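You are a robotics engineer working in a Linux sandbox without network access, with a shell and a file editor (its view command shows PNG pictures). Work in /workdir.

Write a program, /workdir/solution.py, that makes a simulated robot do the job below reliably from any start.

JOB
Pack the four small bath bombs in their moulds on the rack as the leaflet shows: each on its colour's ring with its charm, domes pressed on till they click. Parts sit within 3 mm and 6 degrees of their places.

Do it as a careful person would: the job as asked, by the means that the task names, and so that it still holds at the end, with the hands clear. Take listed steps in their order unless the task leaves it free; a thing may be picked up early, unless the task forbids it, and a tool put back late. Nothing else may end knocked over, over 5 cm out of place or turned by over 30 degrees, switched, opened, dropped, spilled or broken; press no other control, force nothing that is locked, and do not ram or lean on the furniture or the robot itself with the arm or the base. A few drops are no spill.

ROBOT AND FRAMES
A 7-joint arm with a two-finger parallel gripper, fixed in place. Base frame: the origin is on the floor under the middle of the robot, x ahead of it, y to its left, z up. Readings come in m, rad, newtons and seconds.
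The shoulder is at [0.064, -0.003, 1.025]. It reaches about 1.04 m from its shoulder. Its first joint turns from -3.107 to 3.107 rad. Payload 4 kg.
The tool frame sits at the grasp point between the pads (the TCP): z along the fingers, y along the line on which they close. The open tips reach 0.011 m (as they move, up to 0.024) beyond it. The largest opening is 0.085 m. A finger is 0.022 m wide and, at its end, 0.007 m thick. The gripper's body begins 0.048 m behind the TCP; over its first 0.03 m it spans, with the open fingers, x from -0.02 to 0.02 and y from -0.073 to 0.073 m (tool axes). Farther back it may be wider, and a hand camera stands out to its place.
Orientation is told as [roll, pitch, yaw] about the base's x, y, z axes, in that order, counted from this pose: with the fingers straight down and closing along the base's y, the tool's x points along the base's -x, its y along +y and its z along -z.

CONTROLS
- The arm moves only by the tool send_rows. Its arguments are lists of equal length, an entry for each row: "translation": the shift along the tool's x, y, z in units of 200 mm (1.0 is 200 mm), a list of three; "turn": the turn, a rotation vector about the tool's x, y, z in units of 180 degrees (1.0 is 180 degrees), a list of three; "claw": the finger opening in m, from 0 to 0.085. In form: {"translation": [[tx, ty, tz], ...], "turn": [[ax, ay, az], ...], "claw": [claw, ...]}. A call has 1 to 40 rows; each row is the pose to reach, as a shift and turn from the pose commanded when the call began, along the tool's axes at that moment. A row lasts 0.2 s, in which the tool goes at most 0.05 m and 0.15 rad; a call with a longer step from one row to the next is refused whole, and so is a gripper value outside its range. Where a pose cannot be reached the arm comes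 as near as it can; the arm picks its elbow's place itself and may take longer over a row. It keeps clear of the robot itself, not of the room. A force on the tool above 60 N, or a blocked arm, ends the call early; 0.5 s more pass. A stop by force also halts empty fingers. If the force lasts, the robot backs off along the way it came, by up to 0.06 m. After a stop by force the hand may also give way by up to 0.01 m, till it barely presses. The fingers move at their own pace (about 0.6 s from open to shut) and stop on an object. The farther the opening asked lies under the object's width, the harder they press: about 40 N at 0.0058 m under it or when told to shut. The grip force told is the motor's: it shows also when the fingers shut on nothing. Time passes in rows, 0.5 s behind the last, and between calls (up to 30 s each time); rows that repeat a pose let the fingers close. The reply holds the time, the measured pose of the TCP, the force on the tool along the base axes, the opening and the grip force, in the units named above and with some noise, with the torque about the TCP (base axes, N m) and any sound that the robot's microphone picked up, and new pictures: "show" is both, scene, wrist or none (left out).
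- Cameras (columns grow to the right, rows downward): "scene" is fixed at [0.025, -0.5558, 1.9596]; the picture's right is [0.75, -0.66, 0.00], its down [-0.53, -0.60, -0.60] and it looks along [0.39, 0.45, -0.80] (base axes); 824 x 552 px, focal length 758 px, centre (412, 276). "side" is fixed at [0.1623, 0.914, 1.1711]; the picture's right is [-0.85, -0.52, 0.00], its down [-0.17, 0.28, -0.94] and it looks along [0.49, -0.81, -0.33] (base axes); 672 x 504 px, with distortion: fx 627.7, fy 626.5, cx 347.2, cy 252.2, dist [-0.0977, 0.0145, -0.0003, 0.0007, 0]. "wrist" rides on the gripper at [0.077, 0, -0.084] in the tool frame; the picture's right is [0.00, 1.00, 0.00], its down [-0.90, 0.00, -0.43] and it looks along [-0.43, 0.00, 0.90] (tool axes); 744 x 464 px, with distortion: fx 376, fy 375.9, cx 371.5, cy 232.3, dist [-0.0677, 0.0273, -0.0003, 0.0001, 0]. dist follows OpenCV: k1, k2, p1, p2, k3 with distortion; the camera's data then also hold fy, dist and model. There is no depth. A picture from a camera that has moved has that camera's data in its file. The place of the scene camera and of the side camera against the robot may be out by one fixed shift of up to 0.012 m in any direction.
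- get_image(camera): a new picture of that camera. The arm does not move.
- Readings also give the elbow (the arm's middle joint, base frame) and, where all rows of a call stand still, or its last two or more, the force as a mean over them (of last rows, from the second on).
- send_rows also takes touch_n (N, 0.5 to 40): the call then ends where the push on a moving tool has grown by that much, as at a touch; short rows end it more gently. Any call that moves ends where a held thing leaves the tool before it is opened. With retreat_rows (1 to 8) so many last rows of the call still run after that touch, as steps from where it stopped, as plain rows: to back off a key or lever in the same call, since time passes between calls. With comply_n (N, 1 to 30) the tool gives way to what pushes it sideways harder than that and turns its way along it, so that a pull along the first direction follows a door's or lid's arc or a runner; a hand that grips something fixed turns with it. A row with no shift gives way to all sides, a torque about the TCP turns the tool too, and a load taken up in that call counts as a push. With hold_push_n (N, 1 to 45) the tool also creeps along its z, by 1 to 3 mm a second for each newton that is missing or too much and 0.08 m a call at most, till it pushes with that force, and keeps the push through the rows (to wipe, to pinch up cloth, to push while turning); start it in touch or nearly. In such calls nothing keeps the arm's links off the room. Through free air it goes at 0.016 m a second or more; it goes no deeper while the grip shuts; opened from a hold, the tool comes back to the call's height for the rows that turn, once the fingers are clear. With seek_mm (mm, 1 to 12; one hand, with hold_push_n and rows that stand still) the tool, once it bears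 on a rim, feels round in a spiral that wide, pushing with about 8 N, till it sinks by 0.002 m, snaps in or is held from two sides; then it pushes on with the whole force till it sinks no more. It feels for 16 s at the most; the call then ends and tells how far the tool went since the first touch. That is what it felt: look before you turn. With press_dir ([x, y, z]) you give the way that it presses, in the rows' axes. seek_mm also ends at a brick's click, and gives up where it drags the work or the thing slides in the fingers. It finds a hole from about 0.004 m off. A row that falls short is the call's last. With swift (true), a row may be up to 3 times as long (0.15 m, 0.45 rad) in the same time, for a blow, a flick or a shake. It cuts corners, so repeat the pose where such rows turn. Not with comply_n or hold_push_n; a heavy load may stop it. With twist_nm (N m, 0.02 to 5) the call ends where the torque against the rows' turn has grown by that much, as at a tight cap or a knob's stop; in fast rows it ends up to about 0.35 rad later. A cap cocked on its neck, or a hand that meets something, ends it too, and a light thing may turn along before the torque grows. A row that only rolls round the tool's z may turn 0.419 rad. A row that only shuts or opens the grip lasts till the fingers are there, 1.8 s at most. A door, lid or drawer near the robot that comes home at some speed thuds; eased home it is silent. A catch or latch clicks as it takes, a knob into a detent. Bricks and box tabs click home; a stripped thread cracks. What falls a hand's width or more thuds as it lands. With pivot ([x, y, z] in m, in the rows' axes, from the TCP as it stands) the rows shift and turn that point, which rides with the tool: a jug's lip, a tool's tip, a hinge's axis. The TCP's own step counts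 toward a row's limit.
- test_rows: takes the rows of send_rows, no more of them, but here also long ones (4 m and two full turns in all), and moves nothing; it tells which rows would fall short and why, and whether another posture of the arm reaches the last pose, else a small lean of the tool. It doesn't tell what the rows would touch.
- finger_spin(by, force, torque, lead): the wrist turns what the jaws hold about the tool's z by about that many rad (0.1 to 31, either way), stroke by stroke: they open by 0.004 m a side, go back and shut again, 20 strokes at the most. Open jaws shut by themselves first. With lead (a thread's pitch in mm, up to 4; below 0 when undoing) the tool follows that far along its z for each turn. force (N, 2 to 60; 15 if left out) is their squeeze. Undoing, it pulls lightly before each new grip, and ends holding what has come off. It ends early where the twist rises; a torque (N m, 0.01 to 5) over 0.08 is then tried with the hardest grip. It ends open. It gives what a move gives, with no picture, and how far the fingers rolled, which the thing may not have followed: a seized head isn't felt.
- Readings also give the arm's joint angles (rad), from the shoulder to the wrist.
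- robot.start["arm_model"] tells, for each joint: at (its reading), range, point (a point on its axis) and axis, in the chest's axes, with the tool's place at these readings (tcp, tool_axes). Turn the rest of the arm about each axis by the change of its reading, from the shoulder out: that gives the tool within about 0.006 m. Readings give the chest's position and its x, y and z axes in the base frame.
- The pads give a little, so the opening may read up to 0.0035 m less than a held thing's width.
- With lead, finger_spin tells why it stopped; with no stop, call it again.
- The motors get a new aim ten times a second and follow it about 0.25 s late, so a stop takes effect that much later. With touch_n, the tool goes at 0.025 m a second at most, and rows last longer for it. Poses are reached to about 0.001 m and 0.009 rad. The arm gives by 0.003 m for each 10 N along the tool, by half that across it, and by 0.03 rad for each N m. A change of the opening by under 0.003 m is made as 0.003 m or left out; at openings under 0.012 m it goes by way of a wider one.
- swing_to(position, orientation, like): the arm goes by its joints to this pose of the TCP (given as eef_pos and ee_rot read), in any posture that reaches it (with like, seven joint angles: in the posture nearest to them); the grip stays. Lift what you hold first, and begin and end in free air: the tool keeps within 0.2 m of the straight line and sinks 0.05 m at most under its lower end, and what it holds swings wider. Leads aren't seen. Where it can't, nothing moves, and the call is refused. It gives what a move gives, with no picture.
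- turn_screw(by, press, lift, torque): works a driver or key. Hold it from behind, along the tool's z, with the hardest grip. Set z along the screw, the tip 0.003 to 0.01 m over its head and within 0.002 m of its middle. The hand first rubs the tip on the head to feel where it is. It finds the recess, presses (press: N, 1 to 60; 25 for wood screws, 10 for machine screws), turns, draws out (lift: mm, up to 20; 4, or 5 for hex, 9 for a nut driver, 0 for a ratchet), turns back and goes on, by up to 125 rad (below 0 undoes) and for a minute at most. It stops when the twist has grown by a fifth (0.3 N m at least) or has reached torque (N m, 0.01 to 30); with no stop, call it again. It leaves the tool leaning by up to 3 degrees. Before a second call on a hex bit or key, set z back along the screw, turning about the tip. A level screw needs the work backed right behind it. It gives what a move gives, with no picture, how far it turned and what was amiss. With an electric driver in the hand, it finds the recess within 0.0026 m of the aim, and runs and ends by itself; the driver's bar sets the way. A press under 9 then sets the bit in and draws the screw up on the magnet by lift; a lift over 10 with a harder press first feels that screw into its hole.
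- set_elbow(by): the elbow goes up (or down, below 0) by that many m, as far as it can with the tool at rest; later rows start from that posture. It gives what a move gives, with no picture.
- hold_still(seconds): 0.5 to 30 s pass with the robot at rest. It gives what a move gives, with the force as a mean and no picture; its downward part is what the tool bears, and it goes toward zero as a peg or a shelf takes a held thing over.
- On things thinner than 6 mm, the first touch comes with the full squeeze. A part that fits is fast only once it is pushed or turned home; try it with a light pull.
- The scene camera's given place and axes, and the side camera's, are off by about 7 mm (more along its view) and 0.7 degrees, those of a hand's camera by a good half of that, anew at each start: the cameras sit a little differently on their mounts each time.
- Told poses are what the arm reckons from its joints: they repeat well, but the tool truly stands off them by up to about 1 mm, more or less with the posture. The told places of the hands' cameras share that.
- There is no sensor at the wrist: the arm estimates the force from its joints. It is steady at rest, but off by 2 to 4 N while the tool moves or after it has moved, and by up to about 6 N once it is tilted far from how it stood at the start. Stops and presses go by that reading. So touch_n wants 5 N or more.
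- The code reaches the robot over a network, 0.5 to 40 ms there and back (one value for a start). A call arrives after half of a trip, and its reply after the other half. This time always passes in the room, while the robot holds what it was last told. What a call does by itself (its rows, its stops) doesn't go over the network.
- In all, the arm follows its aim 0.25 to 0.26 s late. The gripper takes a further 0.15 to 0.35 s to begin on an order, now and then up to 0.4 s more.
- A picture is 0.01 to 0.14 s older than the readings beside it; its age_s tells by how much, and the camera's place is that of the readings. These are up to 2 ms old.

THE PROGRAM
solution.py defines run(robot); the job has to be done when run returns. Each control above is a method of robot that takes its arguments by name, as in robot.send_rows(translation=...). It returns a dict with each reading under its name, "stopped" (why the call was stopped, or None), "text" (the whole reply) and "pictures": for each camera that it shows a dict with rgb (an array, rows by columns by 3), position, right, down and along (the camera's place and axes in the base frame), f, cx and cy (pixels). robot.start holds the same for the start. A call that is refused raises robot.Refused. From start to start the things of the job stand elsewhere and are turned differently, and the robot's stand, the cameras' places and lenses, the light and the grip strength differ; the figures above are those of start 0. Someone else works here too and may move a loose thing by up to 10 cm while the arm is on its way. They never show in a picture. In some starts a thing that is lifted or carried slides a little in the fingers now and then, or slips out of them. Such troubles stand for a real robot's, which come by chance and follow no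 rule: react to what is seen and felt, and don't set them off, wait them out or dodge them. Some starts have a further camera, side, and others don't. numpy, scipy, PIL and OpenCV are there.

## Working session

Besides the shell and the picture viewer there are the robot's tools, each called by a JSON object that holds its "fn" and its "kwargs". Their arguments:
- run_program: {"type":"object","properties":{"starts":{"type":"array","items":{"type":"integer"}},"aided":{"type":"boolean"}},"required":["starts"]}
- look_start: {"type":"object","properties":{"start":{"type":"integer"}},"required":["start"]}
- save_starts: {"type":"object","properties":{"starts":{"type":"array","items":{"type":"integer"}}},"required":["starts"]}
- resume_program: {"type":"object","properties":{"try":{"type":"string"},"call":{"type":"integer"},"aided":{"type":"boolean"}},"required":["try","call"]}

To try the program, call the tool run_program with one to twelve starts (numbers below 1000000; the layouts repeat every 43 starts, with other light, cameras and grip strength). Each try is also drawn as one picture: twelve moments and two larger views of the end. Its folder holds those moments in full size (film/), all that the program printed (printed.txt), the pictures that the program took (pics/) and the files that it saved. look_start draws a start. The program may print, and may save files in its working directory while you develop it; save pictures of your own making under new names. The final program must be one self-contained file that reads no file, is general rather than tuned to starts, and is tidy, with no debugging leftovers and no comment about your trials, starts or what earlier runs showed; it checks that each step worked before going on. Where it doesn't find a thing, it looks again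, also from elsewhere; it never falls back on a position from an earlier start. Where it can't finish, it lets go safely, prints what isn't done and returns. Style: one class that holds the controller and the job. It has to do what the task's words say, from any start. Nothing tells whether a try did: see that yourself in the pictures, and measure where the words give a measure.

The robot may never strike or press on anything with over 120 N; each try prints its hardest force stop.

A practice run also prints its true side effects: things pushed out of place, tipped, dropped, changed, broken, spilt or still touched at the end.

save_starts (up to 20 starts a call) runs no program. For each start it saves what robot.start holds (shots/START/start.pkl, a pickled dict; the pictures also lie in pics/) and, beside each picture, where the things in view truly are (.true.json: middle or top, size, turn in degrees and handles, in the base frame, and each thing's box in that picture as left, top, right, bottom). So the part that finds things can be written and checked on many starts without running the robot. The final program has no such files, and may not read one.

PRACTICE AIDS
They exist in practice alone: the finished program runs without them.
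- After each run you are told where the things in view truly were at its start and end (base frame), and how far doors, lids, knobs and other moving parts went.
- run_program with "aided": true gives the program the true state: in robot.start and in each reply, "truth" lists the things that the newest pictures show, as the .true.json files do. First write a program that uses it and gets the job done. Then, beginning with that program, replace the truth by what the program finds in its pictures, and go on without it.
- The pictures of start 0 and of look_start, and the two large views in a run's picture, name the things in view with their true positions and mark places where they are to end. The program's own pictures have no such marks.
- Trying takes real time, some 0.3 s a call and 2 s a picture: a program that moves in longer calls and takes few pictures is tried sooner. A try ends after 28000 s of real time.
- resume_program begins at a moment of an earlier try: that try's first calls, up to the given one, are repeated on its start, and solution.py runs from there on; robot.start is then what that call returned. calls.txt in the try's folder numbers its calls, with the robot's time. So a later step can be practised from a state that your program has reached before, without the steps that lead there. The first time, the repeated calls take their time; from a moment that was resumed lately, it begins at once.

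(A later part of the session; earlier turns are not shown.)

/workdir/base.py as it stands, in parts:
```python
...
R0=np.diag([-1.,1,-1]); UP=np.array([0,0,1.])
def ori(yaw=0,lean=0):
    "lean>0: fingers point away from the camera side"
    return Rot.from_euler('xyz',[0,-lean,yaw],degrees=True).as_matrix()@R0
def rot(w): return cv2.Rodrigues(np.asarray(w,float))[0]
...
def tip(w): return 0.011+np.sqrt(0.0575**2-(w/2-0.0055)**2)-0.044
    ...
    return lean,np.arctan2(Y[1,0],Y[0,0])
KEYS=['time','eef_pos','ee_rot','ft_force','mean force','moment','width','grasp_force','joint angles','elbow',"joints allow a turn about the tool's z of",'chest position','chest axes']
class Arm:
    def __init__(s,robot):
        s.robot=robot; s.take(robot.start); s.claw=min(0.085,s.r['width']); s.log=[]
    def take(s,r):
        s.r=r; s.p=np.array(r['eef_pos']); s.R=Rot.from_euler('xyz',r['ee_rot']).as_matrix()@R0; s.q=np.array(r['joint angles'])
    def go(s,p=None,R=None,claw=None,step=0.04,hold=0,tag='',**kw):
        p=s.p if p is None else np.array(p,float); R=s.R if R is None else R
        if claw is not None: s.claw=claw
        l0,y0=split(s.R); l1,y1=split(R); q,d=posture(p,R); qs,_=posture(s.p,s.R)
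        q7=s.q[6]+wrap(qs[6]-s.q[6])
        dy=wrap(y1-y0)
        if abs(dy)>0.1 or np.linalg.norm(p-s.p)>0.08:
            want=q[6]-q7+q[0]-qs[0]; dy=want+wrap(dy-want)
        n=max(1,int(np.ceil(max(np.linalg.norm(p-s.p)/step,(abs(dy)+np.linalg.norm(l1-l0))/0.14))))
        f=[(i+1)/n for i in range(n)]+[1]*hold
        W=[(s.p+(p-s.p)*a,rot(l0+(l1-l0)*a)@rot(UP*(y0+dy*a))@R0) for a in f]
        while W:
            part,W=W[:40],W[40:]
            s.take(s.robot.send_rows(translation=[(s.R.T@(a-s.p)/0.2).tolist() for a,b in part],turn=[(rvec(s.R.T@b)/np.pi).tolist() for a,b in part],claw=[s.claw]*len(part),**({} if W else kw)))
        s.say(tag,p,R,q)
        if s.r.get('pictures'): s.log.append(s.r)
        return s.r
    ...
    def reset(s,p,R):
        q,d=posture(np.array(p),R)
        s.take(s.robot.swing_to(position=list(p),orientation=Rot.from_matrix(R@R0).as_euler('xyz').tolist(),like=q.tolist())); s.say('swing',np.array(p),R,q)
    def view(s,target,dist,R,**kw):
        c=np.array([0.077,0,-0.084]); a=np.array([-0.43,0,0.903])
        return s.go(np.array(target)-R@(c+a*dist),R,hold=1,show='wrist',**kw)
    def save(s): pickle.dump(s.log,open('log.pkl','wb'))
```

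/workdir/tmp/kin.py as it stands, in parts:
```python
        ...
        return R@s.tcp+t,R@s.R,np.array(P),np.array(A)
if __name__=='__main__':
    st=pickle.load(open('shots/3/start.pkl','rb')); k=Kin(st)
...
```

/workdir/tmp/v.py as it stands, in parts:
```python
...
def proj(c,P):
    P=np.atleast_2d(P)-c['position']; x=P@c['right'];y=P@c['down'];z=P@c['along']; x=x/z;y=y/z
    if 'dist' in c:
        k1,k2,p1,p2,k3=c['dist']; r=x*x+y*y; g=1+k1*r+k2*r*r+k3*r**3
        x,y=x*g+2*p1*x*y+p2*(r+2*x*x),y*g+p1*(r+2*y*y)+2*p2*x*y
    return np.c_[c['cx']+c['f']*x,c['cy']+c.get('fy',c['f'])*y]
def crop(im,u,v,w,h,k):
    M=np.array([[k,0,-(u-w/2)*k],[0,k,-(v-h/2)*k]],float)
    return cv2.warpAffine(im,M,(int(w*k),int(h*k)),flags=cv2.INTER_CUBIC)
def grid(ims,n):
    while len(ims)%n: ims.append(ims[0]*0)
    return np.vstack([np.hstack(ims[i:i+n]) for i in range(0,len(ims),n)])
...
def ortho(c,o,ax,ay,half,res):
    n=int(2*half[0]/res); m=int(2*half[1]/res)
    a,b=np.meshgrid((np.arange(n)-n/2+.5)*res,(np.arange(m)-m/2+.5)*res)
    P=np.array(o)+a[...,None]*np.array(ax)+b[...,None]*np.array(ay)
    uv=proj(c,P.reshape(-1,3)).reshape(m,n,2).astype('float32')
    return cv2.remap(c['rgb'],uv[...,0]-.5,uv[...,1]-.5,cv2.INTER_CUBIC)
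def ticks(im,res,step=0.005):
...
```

View /workdir/tmp/a.png

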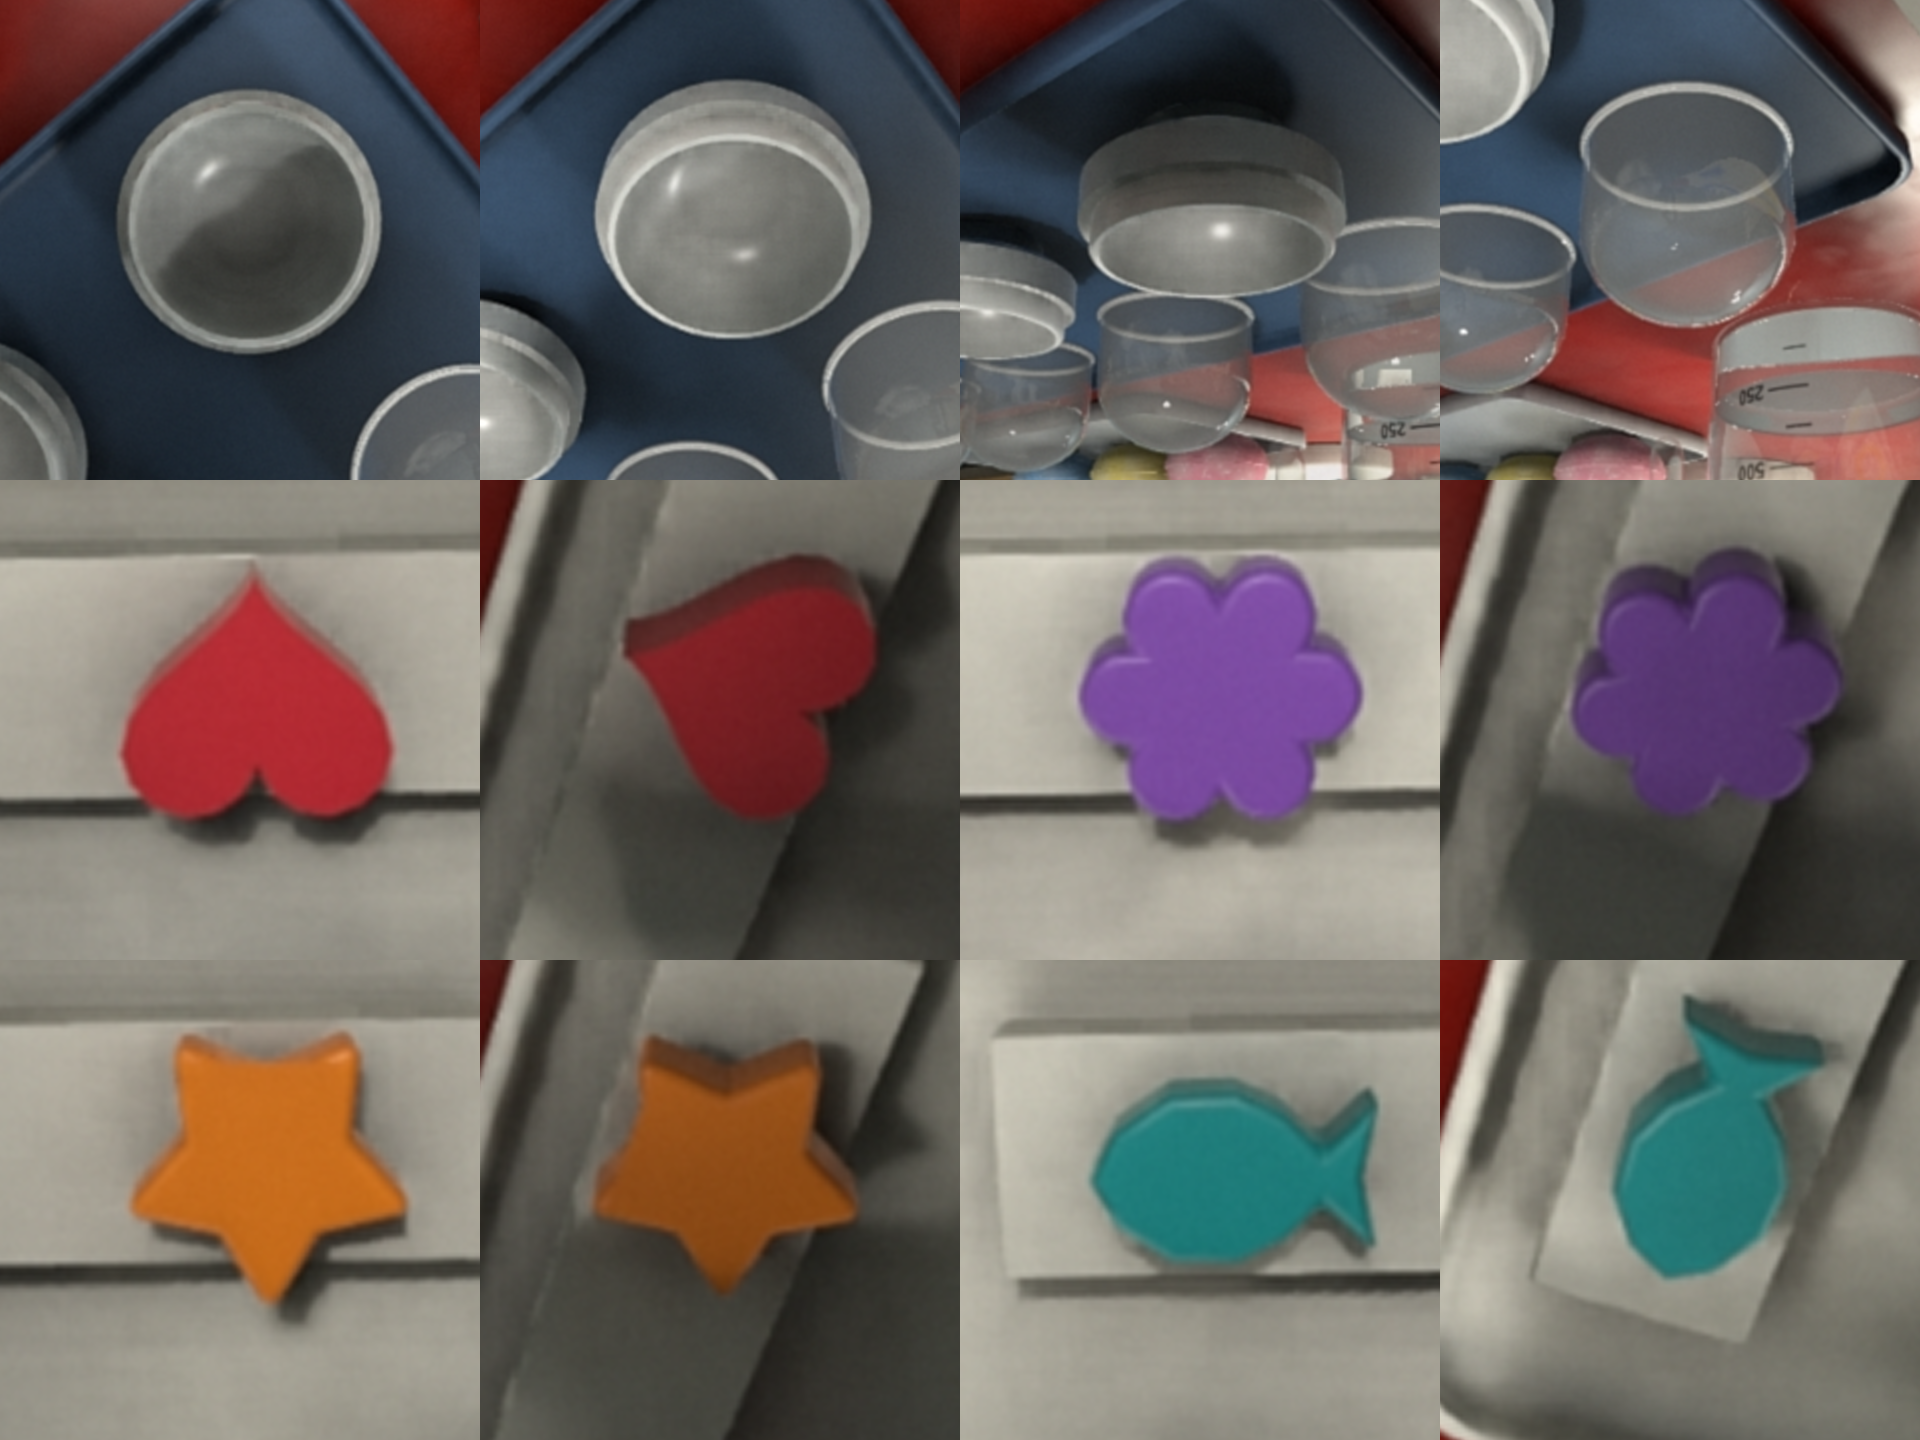

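View /workdir/tmp/b.png

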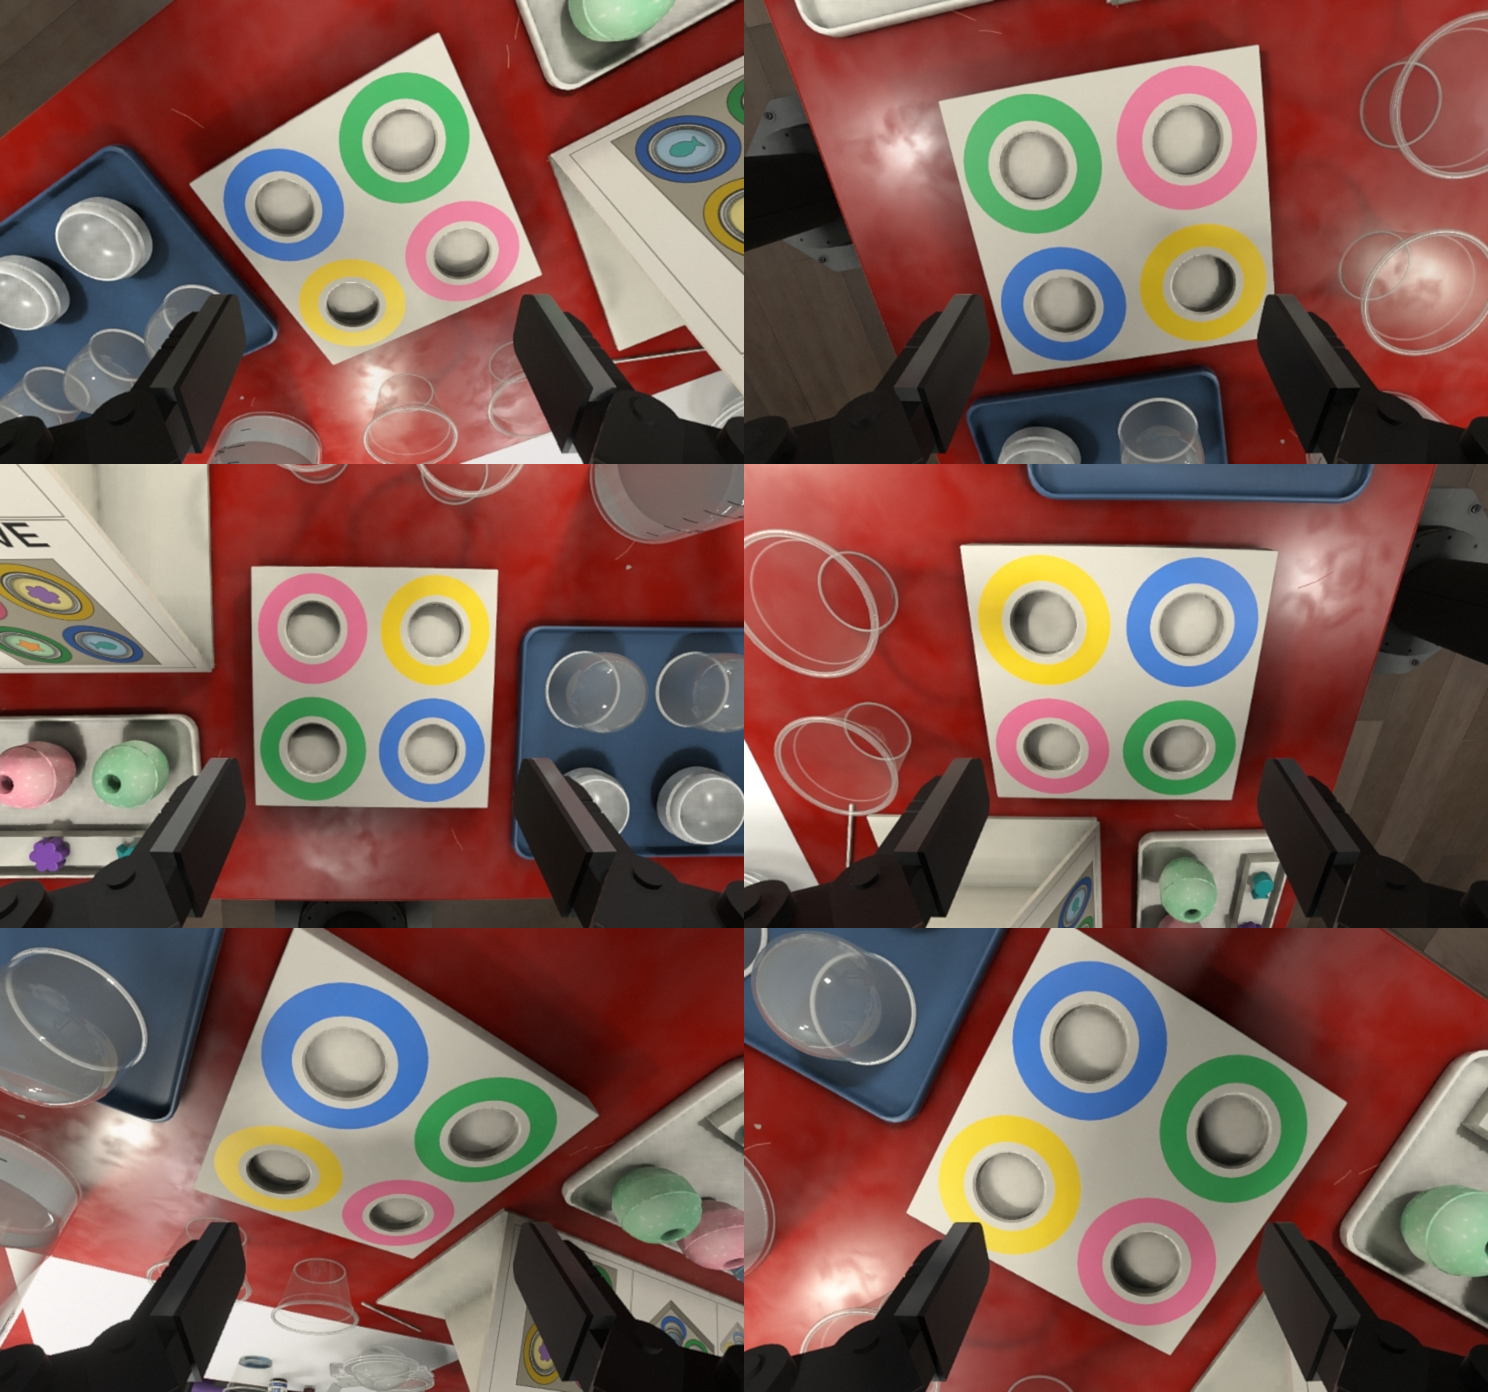

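```bash
cd /workdir; cat > tmp/cal.py <<'E'
import sys; sys.path.insert(0,'tmp'); sys.path.insert(0,'.')
from v import *
from base import *
from scipy.optimize import least_squares
from scipy.ndimage import map_coordinates
def fix(c,x):
    A=np.array([c['right'],c['down'],c['along']]).T; u,_,vt=np.linalg.svd(A); A=u@vt
    B=A@rot(x[3:6]); d=dict(c); d['position']=c['position']+A@x[:3]; d['right'],d['down'],d['along']=B.T; return d
def sample(im,uv):
    return cv2.remap(im,uv[...,0].astype('float32'),uv[...,1].astype('float32'),cv2.INTER_LINEAR,borderMode=cv2.BORDER_REPLICATE)
def edges(c,P,P2,rng):
    im=cv2.GaussianBlur(c['rgb'].astype('float32'),(0,0),0.8)
    a=proj(c,P); t=proj(c,P2)-a; n=np.c_[t[:,1],-t[:,0]]; n/=np.linalg.norm(n,axis=1)[:,None]
    s=np.arange(-rng,rng+.01,.5); S=sample(im,a[:,None]+s[None,:,None]*n[:,None])
    S=S-S.mean(2,keepdims=True)
    g=np.linalg.norm(S[:,2:]-S[:,:-2],axis=2); k=np.clip(g.argmax(1),1,g.shape[1]-2); i=np.arange(len(k))
    w=np.maximum(g-0.5*g.max(1,keepdims=True),0)*(np.abs(np.arange(g.shape[1])-k[:,None])<=4)
    o=(w*s[1:-1]).sum(1)/(w.sum(1)+1e-9)
    h,wd=im.shape[:2]
    ok=(g.max(1)>8)&(a[:,0]>5)&(a[:,0]<wd-5)&(a[:,1]>5)&(a[:,1]<h-5)&(sample(im,a[:,None])[:,0].max(1)>70)
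    return a+o[:,None]*n,n,ok
th=np.linspace(0,2*np.pi,48,endpoint=False)
def rings(x,dt=0):
    cx,cy,cz,yaw,s,ro,ri,tx,ty=x
    P=[]
    for a,b in [(1,1),(1,-1),(-1,1),(-1,-1)]:
        for r in (ro,ri): P.append(np.c_[a*s+r*np.cos(th+dt),b*s+r*np.sin(th+dt),0*th])
    return np.vstack(P)@(rot([tx,ty,0])@rot([0,0,yaw])).T+[cx,cy,cz]
def calib(C,x,free,verbose=True):
    x=np.array(x,float)
    for rng in (10,5,3,3):
        E=[edges(fix(c,x),rings(x[6:]),rings(x[6:],.01),rng) for c in C]
        def res(y,per=False):
            z=x.copy(); z[free]=y; P=rings(z[6:])
            r=[(((proj(fix(c,z),P)-e)*n).sum(1))[ok] for c,(e,n,ok) in zip(C,E)]
            return r if per else np.concatenate(r)
        s=least_squares(res,x[free],loss='cauchy',f_scale=.7,x_scale=.001); x[free]=s.x
    if verbose: print(np.round(x[:3]*1000,2),np.round(np.degrees(x[3:6]),2),np.round(x[6:],5),[round(float(np.median(np.abs(r))),2) for r in res(x[free],True)])
    return x
if __name__=='__main__':
    L=pickle.load(open('runs/007_start38/log.pkl','rb')); C=[r['pictures']['wrist'] for r in L]
    x0=[0]*6+[.705,-.051,.758,np.radians(-91),.043,.039,.023,0,0]
    x=calib(C[:6],x0,list(range(15)))
    x=calib(C[:6],x0,list(range(13)))
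    x=calib(C[:6],x0,[0,1,2,3,4,5,6,7,9,11,12])
    for c in C[:6]:
        y=calib([c],x,[6,7,8,9])
    pickle.dump(x,open('tmp/x38.pkl','wb'))
    for r in L[:6]:
        c=r['pictures']['wrist']; R=Rot.from_euler('xyz',r['ee_rot']).as_matrix()@R0
        print(np.round(R.T@(c['position']-r['eef_pos']),4),np.round(R.T@c['along'],4),np.round(R.T@c['right'],4),c['age_s'])
E
python3 tmp/cal.py
```

```text
[-1.78  1.15  3.75] [-0.31 -0.12  0.1 ] [ 7.04740e-01 -5.12900e-02  7.58500e-01 -1.58586e+00  4.31000e-02
  3.84200e-02  2.46100e-02 -4.00000e-05  1.28000e-03] [0.14, 0.08, 0.12, 0.12, 0.12, 0.08]
[-1.8   1.07  3.71] [-0.34 -0.11  0.06] [ 0.70472 -0.05129  0.75851 -1.58515  0.0431   0.03842  0.02462  0.
  0.     ] [0.13, 0.09, 0.14, 0.12, 0.14, 0.08]
[-1.78  0.89  4.72] [-0.34 -0.12  0.08] [ 0.70475 -0.05127  0.758   -1.58548  0.043    0.03834  0.02456  0.
  0.     ] [0.09, 0.08, 0.08, 0.11, 0.3, 0.14]
[-1.78  0.89  4.72] [-0.34 -0.12  0.08] [ 0.70467 -0.05116  0.75805 -1.58543  0.043    0.03834  0.02456  0.
  0.     ] [0.06]
[-1.78  0.89  4.72] [-0.34 -0.12  0.08] [ 0.70479 -0.05128  0.758   -1.58521  0.043    0.03834  0.02456  0.
  0.     ] [0.06]
[-1.78  0.89  4.72] [-0.34 -0.12  0.08] [ 0.7047  -0.0512   0.75805 -1.58521  0.043    0.03834  0.02456  0.
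  0.     ] [0.06]
[-1.78  0.89  4.72] [-0.34 -0.12  0.08] [ 0.70466 -0.05135  0.75802 -1.58558  0.043    0.03834  0.02456  0.
  0.     ] [0.06]
[-1.78  0.89  4.72] [-0.34 -0.12  0.08] [ 0.70522 -0.05111  0.75784 -1.58599  0.043    0.03834  0.02456  0.
  0.     ] [0.06]
[-1.78  0.89  4.72] [-0.34 -0.12  0.08] [ 0.70467 -0.05137  0.75809 -1.5856   0.043    0.03834  0.02456  0.
  0.     ] [0.06]
[ 0.0766 -0.0005 -0.0847] [-4.287e-01 -8.000e-04  9.035e-01] [-3.e-04  1.e+00  6.e-04] 0.038
[ 0.0762  0.0002 -0.0846] [-0.4308 -0.0012  0.9025] [-1.0000e-04  1.0001e+00  1.3000e-03] 0.043
[ 0.0769  0.0008 -0.0846] [-0.4302  0.      0.9027] [1.e-04 1.e+00 1.e-04] 0.022
[ 0.0775 -0.0002 -0.0846] [-0.4299  0.0018  0.9029] [-1.0e-04  1.0e+00 -2.1e-03] 0.034
[ 0.077  -0.0008 -0.0848] [-4.297e-01  1.000e-04  9.029e-01] [-1.e-04  1.e+00 -2.e-04] 0.039
[ 0.0771 -0.0007 -0.0844] [-4.294e-01  4.000e-04  9.031e-01] [-5.e-04  1.e+00 -7.e-04] 0.042
```

```bash
cd /workdir; python3 -c "
import sys; sys.path.insert(0,'tmp')
from cal import *
for f in ['007_start38','006_start3','005_start0']:
  L=pickle.load(open(f'runs/{f}/log.pkl','rb'))
  print(f)
  for r in L[::2]:
    c=r['pictures']['wrist']; R=Rot.from_euler('xyz',r['ee_rot']).as_matrix()@R0
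    print(r['eef_pos'],np.round(1000*(c['position']-r['eef_pos']-R@[.0769,0,-.0846]),1))
for i in range(0,48,6):
    r=pickle.load(open(f'shots/{i}/start.pkl','rb'));c=r['pictures']['wrist']; R=Rot.from_euler('xyz',r['ee_rot']).as_matrix()@R0
    print(i,np.round(1000*(c['position']-r['eef_pos']-R@[.0769,0,-.0846]),1),c['along'])
"
```

```text
007_start38
[0.6776, -0.0349, 0.8984] [-0.  -0.5  0.1]
[0.6864, -0.0516, 0.9223] [ 0.  -0.8 -0. ]
[0.6567, -0.0789, 0.8594] [ 0.2 -0.8  0.1]
[0.641, -0.2278, 0.8254] [ 0.1 -0.7  0.1]
[0.59, -0.1857, 0.8187] [ 0.2 -0.7  0.4]
[0.6012, 0.2667, 0.8023] [ 0.2 -0.8 -0.1]
[0.6024, 0.1982, 0.8029] [ 0.2 -0.6  0. ]
[0.6013, 0.3336, 0.8028] [ 0.3 -0.7  0. ]
[0.6038, 0.1288, 0.8019] [ 0.1 -0.7  0. ]
006_start3
[0.4263, -0.0668, 0.9237] [ 0.1  1.1 -0.4]
[0.3827, 0.3436, 0.9312] [-0.   0.8  0. ]
[0.442, 0.3442, 0.9084] [-0.2  1.   0. ]
[0.4449, 0.4596, 0.9076] [-0.1  1.   0.1]
[0.5338, 0.1361, 1.0066] [-0.3  0.7 -0.3]
[0.551, 0.0886, 0.9945] [-0.1  0.9  0.2]
005_start0
[0.5497, 0.3297, 1.0031] [ 0.4 -0.5  0.2]
[0.5437, 0.2071, 0.8297] [-0.  -0.6  0.1]
[0.5431, 0.3447, 0.8294] [ 0.3 -0.7  0.1]
[0.6129, 0.0524, 0.8996] [ 0.1 -0.6  0. ]
0 [-0.  -0.8  0. ] [ 0.4301  0.0014 -0.9027]
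6 [-0.3  0.6  0.1] [ 4.297e-01 -5.000e-04 -9.030e-01]
12 [-0.1  0.9  0.1] [ 0.4306  0.0013 -0.9025]
18 [ 0.4  0.8 -0. ] [ 0.4329 -0.0014 -0.9015]
24 [ 0.2 -0.5 -0.1] [ 4.299e-01  1.000e-04 -9.029e-01]
30 [0.9 0.2 0. ] [ 4.299e-01 -5.000e-04 -9.029e-01]
36 [0.5 0.7 0.1] [ 0.4307  0.002  -0.9025]
42 [-0.3  0.4  0.1] [ 4.298e-01 -2.000e-04 -9.030e-01]
```

```bash
cd /workdir
python3 -c "
import sys; sys.path.insert(0,'tmp')
from cal import *
x=pickle.load(open('tmp/x38.pkl','rb'))
L=pickle.load(open('runs/007_start38/log.pkl','rb')); C=[fix(r['pictures']['wrist'],x) for r in L]
ims=[]
y=np.radians(-89); ax=np.array([np.cos(y),np.sin(y),0]); ay=np.array([-np.sin(y),np.cos(y),0])
for k,p in zip([10,12,14,16],[(.5785,.266),(.579,.198),(.577,.334),(.580,.129)]):
    ims.append(ticks(ortho(C[k],[*p,.764],ax,-ay,(.017,.017),.00005),.00005,0.002))
save('tmp/a.png',grid([i[:680,:680] for i in ims],2))
ims=[]
for k,p in [(7,(.619,-.21)),(8,(.619,-.21)),(9,(.705,-.21))]:
    c=C[k]; u,v=proj(c,[*p,.76])[0]; K=4
    im=crop(c['rgb'],u,v,160,160,K); im=(255*(im/255.)**.7).astype('uint8')
    prof=[(.026,.028),(.0285,.021),(.0285,.012),(.017,0)] if k<9 else [(.029,0),(.029,.021),(.025,.0357),(.0145,.0461)]
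    for r,z in prof:
        P=np.c_[p[0]+r*np.cos(th),p[1]+r*np.sin(th),.744+z+0*th]
        for q in (proj(c,P)-[u-80,v-80])*K: cv2.circle(im,tuple(int(round(a)) for a in q),1,(255,255,0),-1)
    ims.append(im)
save('tmp/b.png',grid(ims,3))
"
```

```text
(no output)
```

View /workdir/tmp/a.png

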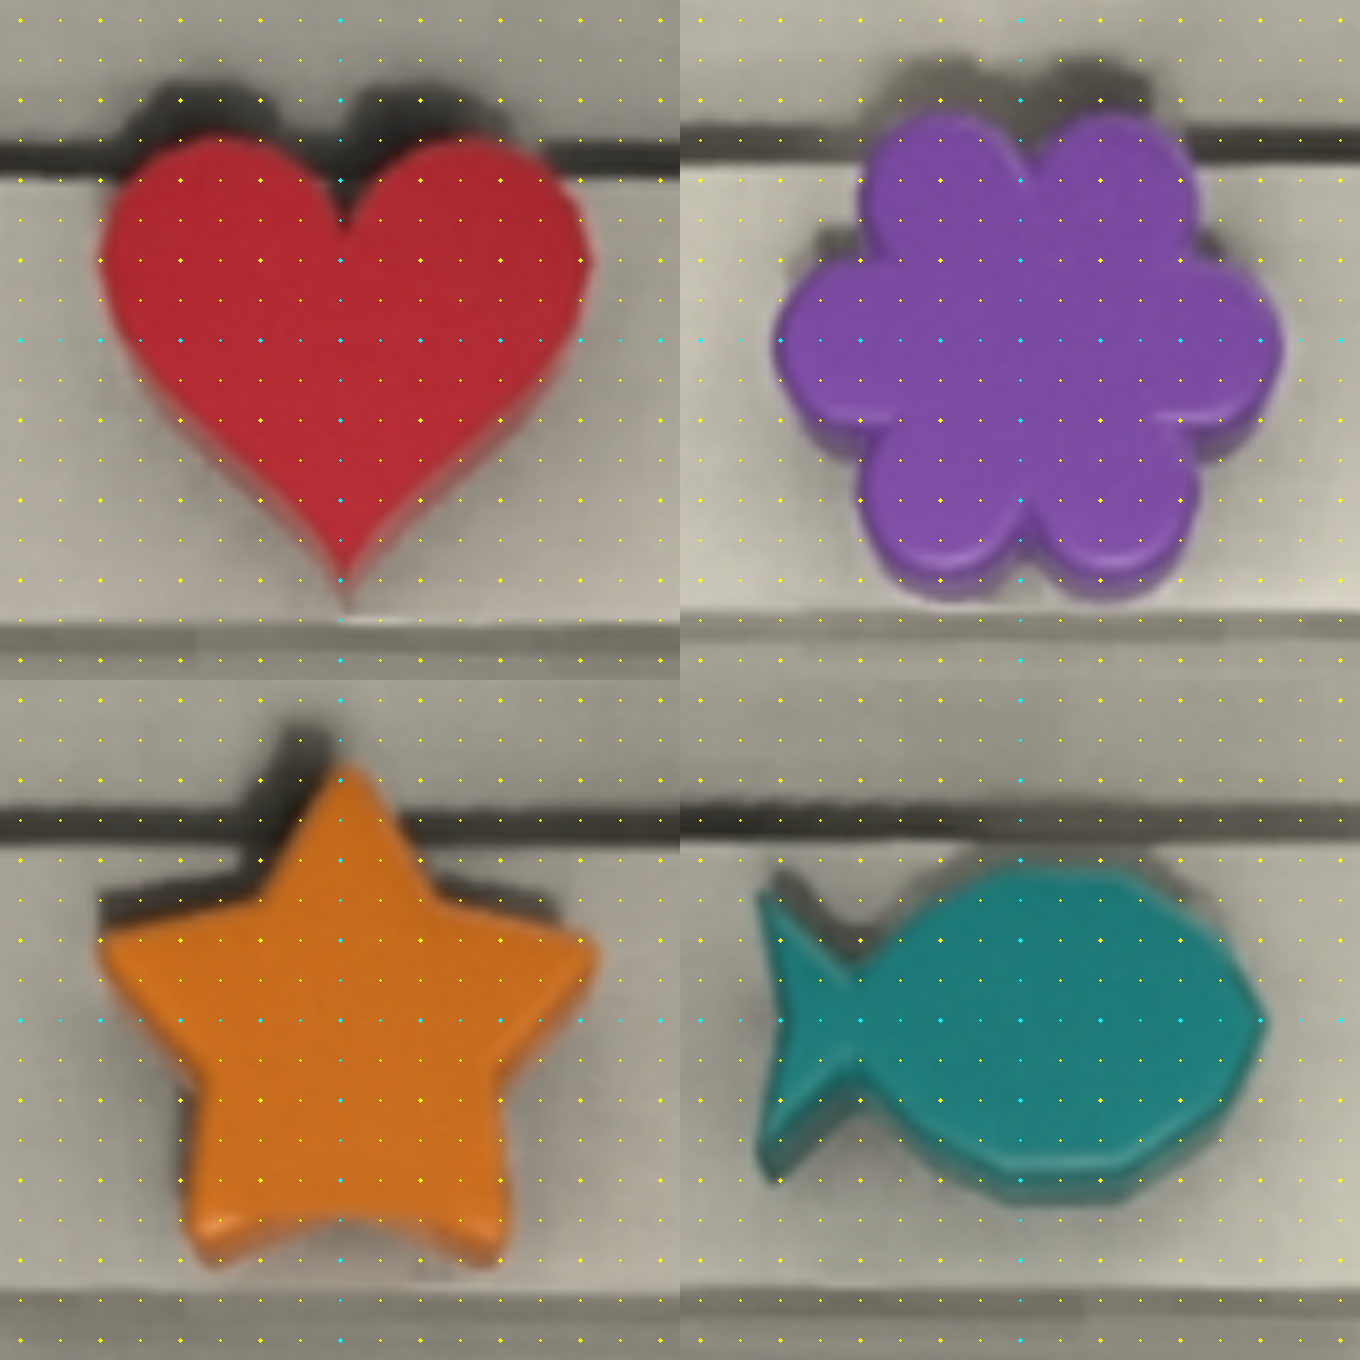

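View /workdir/tmp/b.png

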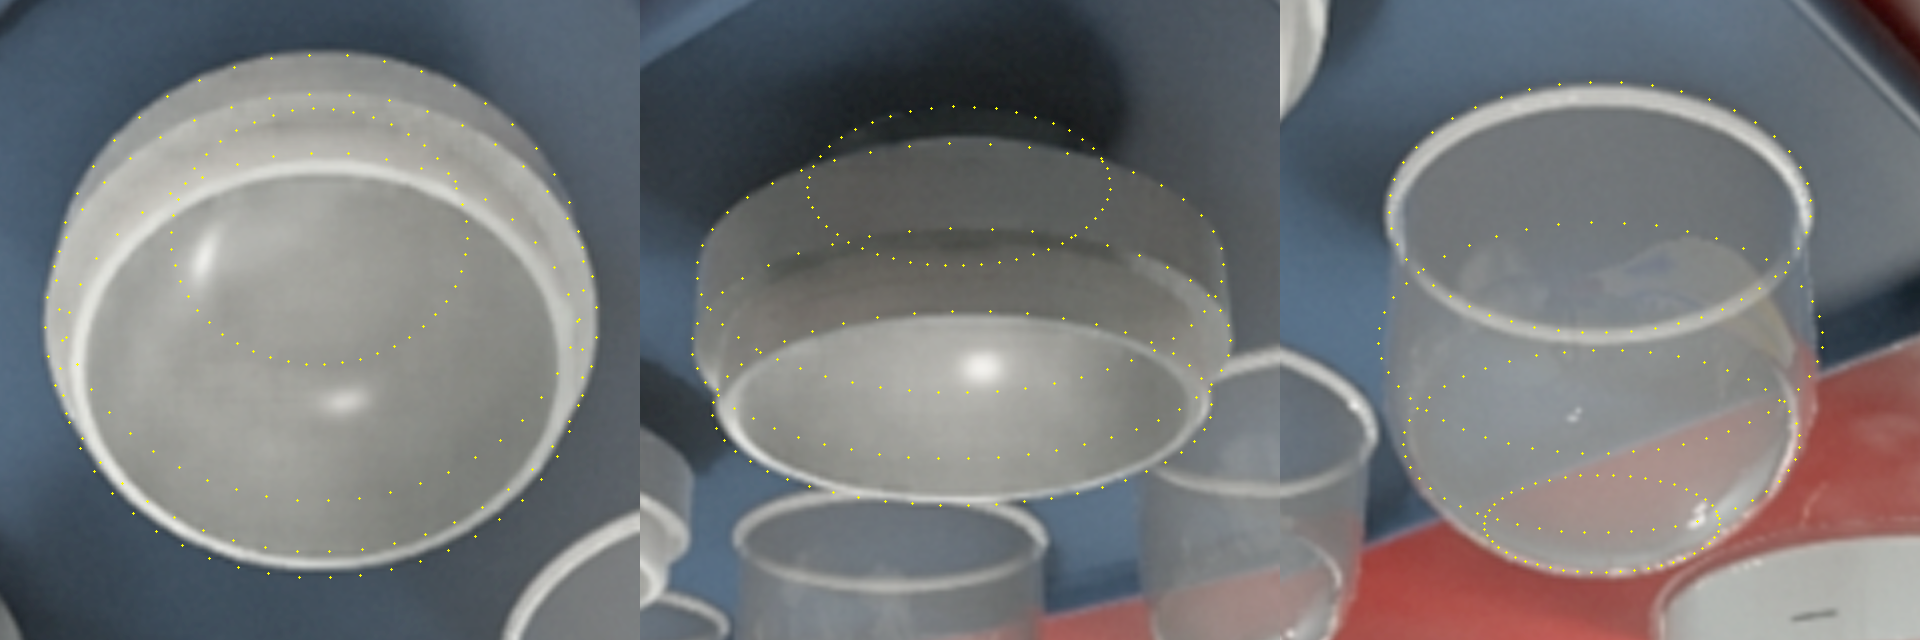

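```bash
cd /workdir; python3 - <<'E'
s=open('base.py').read()
s=s.replace("""s.robot=robot; s.take(robot.start);""","""s.robot=robot; s.bias=[]; s.take(robot.start);""")
s=s.replace("""s.q=np.array(r['joint angles'])
""","""s.q=np.array(r['joint angles'])
        c=(r.get('pictures') or {}).get('wrist')
        if c is not None: s.bias.append(c['position']-s.p-s.R@[.0769,0,-.0846])
        if s.bias: s.p=s.p+np.mean(s.bias,0)
""")
s+='''    def tr(s,near,rad=0.04):
        for t in s.r.get('truth') or []:
            if np.hypot(t['centre'][0]-near[0],t['centre'][1]-near[1])<rad: print('   T',t['name'],t['centre'],t['yaw'],t['tilt'],t['foot_top_z'])
'''
open('base.py','w').write(s)
E
cat base.py > solution.py; cat >> solution.py <<'E'
def run(robot):
    a=Arm(robot)
    a.reset([0.55,-0.1,0.95],ori(-45))
    ring=np.array([.70475,-.05127,0])+rot([0,0,-1.58548])@[-.043,-.043,0]
    def at(p,z): return np.array([p[0],p[1],z])
    R=ori(-45)
    c=[.619,-.21]
    a.go(at(c,.82),R,claw=.072)
    a.go(at(c,.7727),hold=1)
    a.go(claw=.054,hold=3,tag='grip cup',show='wrist')
    a.go(at(c,.82),tag='lift')
    a.go(at(ring,.82))
    a.go(at(ring,.792),hold=1)
    a.go(at(ring,.792),hold=1,show='wrist')
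    a.go(at(ring,.765),touch_n=8,tag='touch',show='wrist'); a.tr(ring)
    a.go(claw=.07,hold=2)
    a.go(at(ring,.84),show='wrist'); a.tr(ring)
    b=[.647,.122]; R=ori(-20)
    a.go(at(b,.84),R,claw=.06)
    a.go(at(b,.767-.003+tip(.046)),hold=1)
    a.go(claw=.043,hold=3,tag='grip ball',show='wrist')
    a.go(at(b,.85),tag='lift')
    a.go(at(ring,.85))
    a.go(at(ring,.82),hold=1,show='wrist'); a.tr(ring)
    a.go(at(ring,.785),touch_n=8,tag='touch',show='wrist'); a.tr(ring)
    a.go(claw=.06,hold=2)
    a.go(at(ring,.86),show='wrist'); a.tr(ring)
    s=[.5768,.3343]; R=ori(1)
    a.go(at(s,.85),R,claw=.04)
    a.go(at(s,.7565+tip(.025)),hold=1)
    a.go(claw=.02,hold=3,tag='grip star',show='wrist')
    a.go(at(s,.85),tag='lift',show='wrist')
    a.go(at(ring,.86),ori(-1))
    a.go(at(ring,.842),hold=1)
    a.go(at(ring,.842),hold=1,show='wrist'); a.tr(ring)
    a.go(at(ring,.81),touch_n=8,tag='touch',show='wrist'); a.tr(ring)
    a.go(a.p-[0,0,.01],touch_n=15,tag='touch',show='wrist'); a.tr(ring)
    a.go(claw=.04,hold=2)
    a.go(at(ring,.88),show='wrist'); a.tr(ring)
    d=[.705,-.21]; R=ori(-45)
    a.go(at(d,.88),R,claw=.074)
    a.go(at(d,.753+tip(.058)),hold=1)
    a.go(claw=.054,hold=3,tag='grip dome',show='wrist')
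    a.go(at(d,.86),tag='lift')
    a.go(at(ring,.86))
    a.go(at(ring,.815),hold=1)
    a.go(at(ring,.815),hold=1,show='wrist'); a.tr(ring)
    a.go(at(ring,.79),touch_n=6,tag='touch',show='wrist'); a.tr(ring)
    for k in range(8):
        a.go(a.p-[0,0,.0015],hold=2,tag='push',show='wrist'); a.tr(ring)
    a.go(claw=.074,hold=2)
    a.go(at(ring,.88),show='wrist'); a.tr(ring)
    a.view(at(ring,.79),.17,ori(-30,30)); a.tr(ring)
    a.save()
E
```

```text
(no output)
```

{"fn": "run_program", "kwargs": {"starts": [38], "aided": true}}

```text
start 38: the program ran to its end; ended at 82 s after 50 calls; force stops 0; side effects: none; picture: runs/008_start38/film.png
truly, at the start (base frame, m): mould rack middle [0.705, -0.051, 0.749], turned -91.0 degrees; mould cup middle [0.619, -0.21, 0.758], turned -90.0 degrees; small pink bath ball middle [0.645, 0.196, 0.767], turned -89.0 degrees; red heart charm middle [0.578, 0.266, 0.756], turned -89.0 degrees; mould cup middle [0.619, -0.297, 0.758], turned -90.0 degrees; small yellow bath ball middle [0.643, 0.344, 0.767], turned -89.0 degrees; purple flower charm middle [0.579, 0.198, 0.756], turned -89.0 degrees; mould cup middle [0.619, -0.384, 0.758], turned -90.0 degrees; small green bath ball middle [0.647, 0.122, 0.767], turned -89.0 degrees; orange star charm middle [0.578, 0.334, 0.756], turned -89.0 degrees; mould cup middle [0.619, -0.471, 0.758], turned -90.0 degrees; small blue bath ball middle [0.644, 0.27, 0.767], turned -89.0 degrees; teal fish charm middle [0.58, 0.129, 0.756], turned -89.0 degrees; mould dome middle [0.705, -0.21, 0.769], turned -90.0 degrees; mould dome middle [0.705, -0.297, 0.769], turned -90.0 degrees; mould dome middle [0.705, -0.384, 0.769], turned -90.0 degrees
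truly, at the end (base frame, m): mould rack middle [0.705, -0.051, 0.749], turned -91.0 degrees; mould cup middle [0.663, -0.007, 0.765], turned -90.0 degrees; small pink bath ball middle [0.645, 0.196, 0.767], turned -89.0 degrees; red heart charm middle [0.578, 0.266, 0.756], turned -89.0 degrees; mould cup middle [0.619, -0.297, 0.758], turned -90.0 degrees; small yellow bath ball middle [0.643, 0.344, 0.767], turned -89.0 degrees; purple flower charm middle [0.579, 0.198, 0.756], turned -89.0 degrees; mould cup middle [0.619, -0.384, 0.758], turned -90.0 degrees; small green bath ball middle [0.663, -0.007, 0.782], turned -89.0 degrees; orange star charm middle [0.665, -0.007, 0.806], turned -89.0 degrees; mould cup middle [0.619, -0.471, 0.758], turned -90.0 degrees; small blue bath ball middle [0.644, 0.27, 0.767], turned -89.0 degrees; teal fish charm middle [0.58, 0.13, 0.756], turned -89.0 degrees; mould dome middle [0.663, -0.007, 0.799], turned -90.0 degrees; mould dome middle [0.705, -0.297, 0.769], turned -90.0 degrees; mould dome middle [0.705, -0.384, 0.769], turned -90.0 degrees
90.0 0 [0.751, 0.779]
   T small green bath ball [0.663, -0.007, 0.782] -89.0 0 [0.759, 0.805]
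   T orange star charm [0.665, -0.006, 0.806] -89.0 0 [0.798, 0.814]
   T mould dome [0.663, -0.007, 0.798] -90.0 0 [0.773, 0.824]
push [ 0.6638 -0.0076  0.7999] err [-0.  -0.2  0.3] 0.0 [0.9, -1.0, 10.0] 0.0571 11.2 t 73.4 dq 0.2 
   T mould cup [0.663, -0.007, 0.765] -90.0 0 [0.751, 0.779]
   T small green bath ball [0.663, -0.007, 0.782] -89.0 0 [0.759, 0.805]
   T orange star charm [0.665, -0.007, 0.806] -89.0 0 [0.798, 0.814]
   T mould dome [0.663, -0.007, 0.798] -90.0 0 [0.773, 0.824]
push [ 0.6638 -0.0078  0.7987] err [ 0.3  0.  -0.3] 0.0 [0.5, -1.4, 10.5] 0.0571 11.6 t 74.5 dq 0.2 
   T mould cup [0.663, -0.007, 0.765] -90.0 0 [0.751, 0.779]
   T small green bath ball [0.663, -0.007, 0.782] -89.0 0 [0.759, 0.805]
   T orange star charm [0.665, -0.007, 0.806] -89.0 0 [0.798, 0.814]
   T mould dome [0.664, -0.007, 0.798] -90.0 0 [0.773, 0.824]
push [ 0.6641 -0.0078  0.7969] err [-0.1 -0.   0.2] 0.0 [1.3, -1.6, 11.7] 0.0571 10.7 t 75.7 dq 0.2 
   T mould cup [0.663, -0.007, 0.765] -90.0 0 [0.751, 0.779]
   T small green bath ball [0.663, -0.007, 0.782] -89.0 0 [0.759, 0.805]
   T orange star charm [0.665, -0.007, 0.806] -89.0 0 [0.798, 0.814]
   T mould dome [0.664, -0.007, 0.798] -90.0 0 [0.773, 0.824]
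push [ 0.664  -0.0078  0.7956] err [ 0.1 -0.1  0.3] 0.0 [0.9, -1.7, 10.4] 0.0571 11.0 t 76.8 dq 0.2 
   T mould cup [0.663, -0.007, 0.765] -90.0 0 [0.751, 0.779]
   T small green bath ball [0.663, -0.007, 0.782] -89.0 0 [0.759, 0.805]
   T orange star charm [0.665, -0.007, 0.806] -89.0 0 [0.798, 0.814]
   T mould dome [0.664, -0.007, 0.798] -90.0 0 [0.773, 0.824]
 [ 0.6641 -0.0079  0.7959] err [-0.2  0.   0.2] 0.0 [1.6, -1.6, 2.2] 0.0743 0.2 t 78.8 dq 0.2 
 [ 0.6624 -0.0076  0.88  ] err [-1.2  0.6 -5.8] 0.1 [1.6, 0.7, 1.1] 0.0743 0.1 t 80.0 dq 0.2 
   T mould cup [0.663, -0.007, 0.765] -90.0 0 [0.751, 0.779]
   T small green bath ball [0.663, -0.007, 0.782] -89.0 0 [0.759, 0.805]
   T orange star charm [0.665, -0.007, 0.806] -89.0 0 [0.798, 0.814]
   T mould dome [0.663, -0.007, 0.799] -90.0 0 [0.773, 0.824]
 [0.6352 0.008  0.8521] err [ 0.2 -0.  -0.6] 0.4 [2.1, 0.3, 1.6] 0.0743 0.1 t 81.9 dq 0.2 
   T mould cup [0.663, -0.007, 0.765] -90.0 0 [0.751, 0.779]
   T small green bath ball [0.663, -0.007, 0.782] -89.0 0 [0.759, 0.805]
   T orange star charm [0.665, -0.007, 0.806] -89.0 0 [0.798, 0.814]
   T mould dome [0.663, -0.007, 0.799] -90.0 0 [0.773, 0.824]
```

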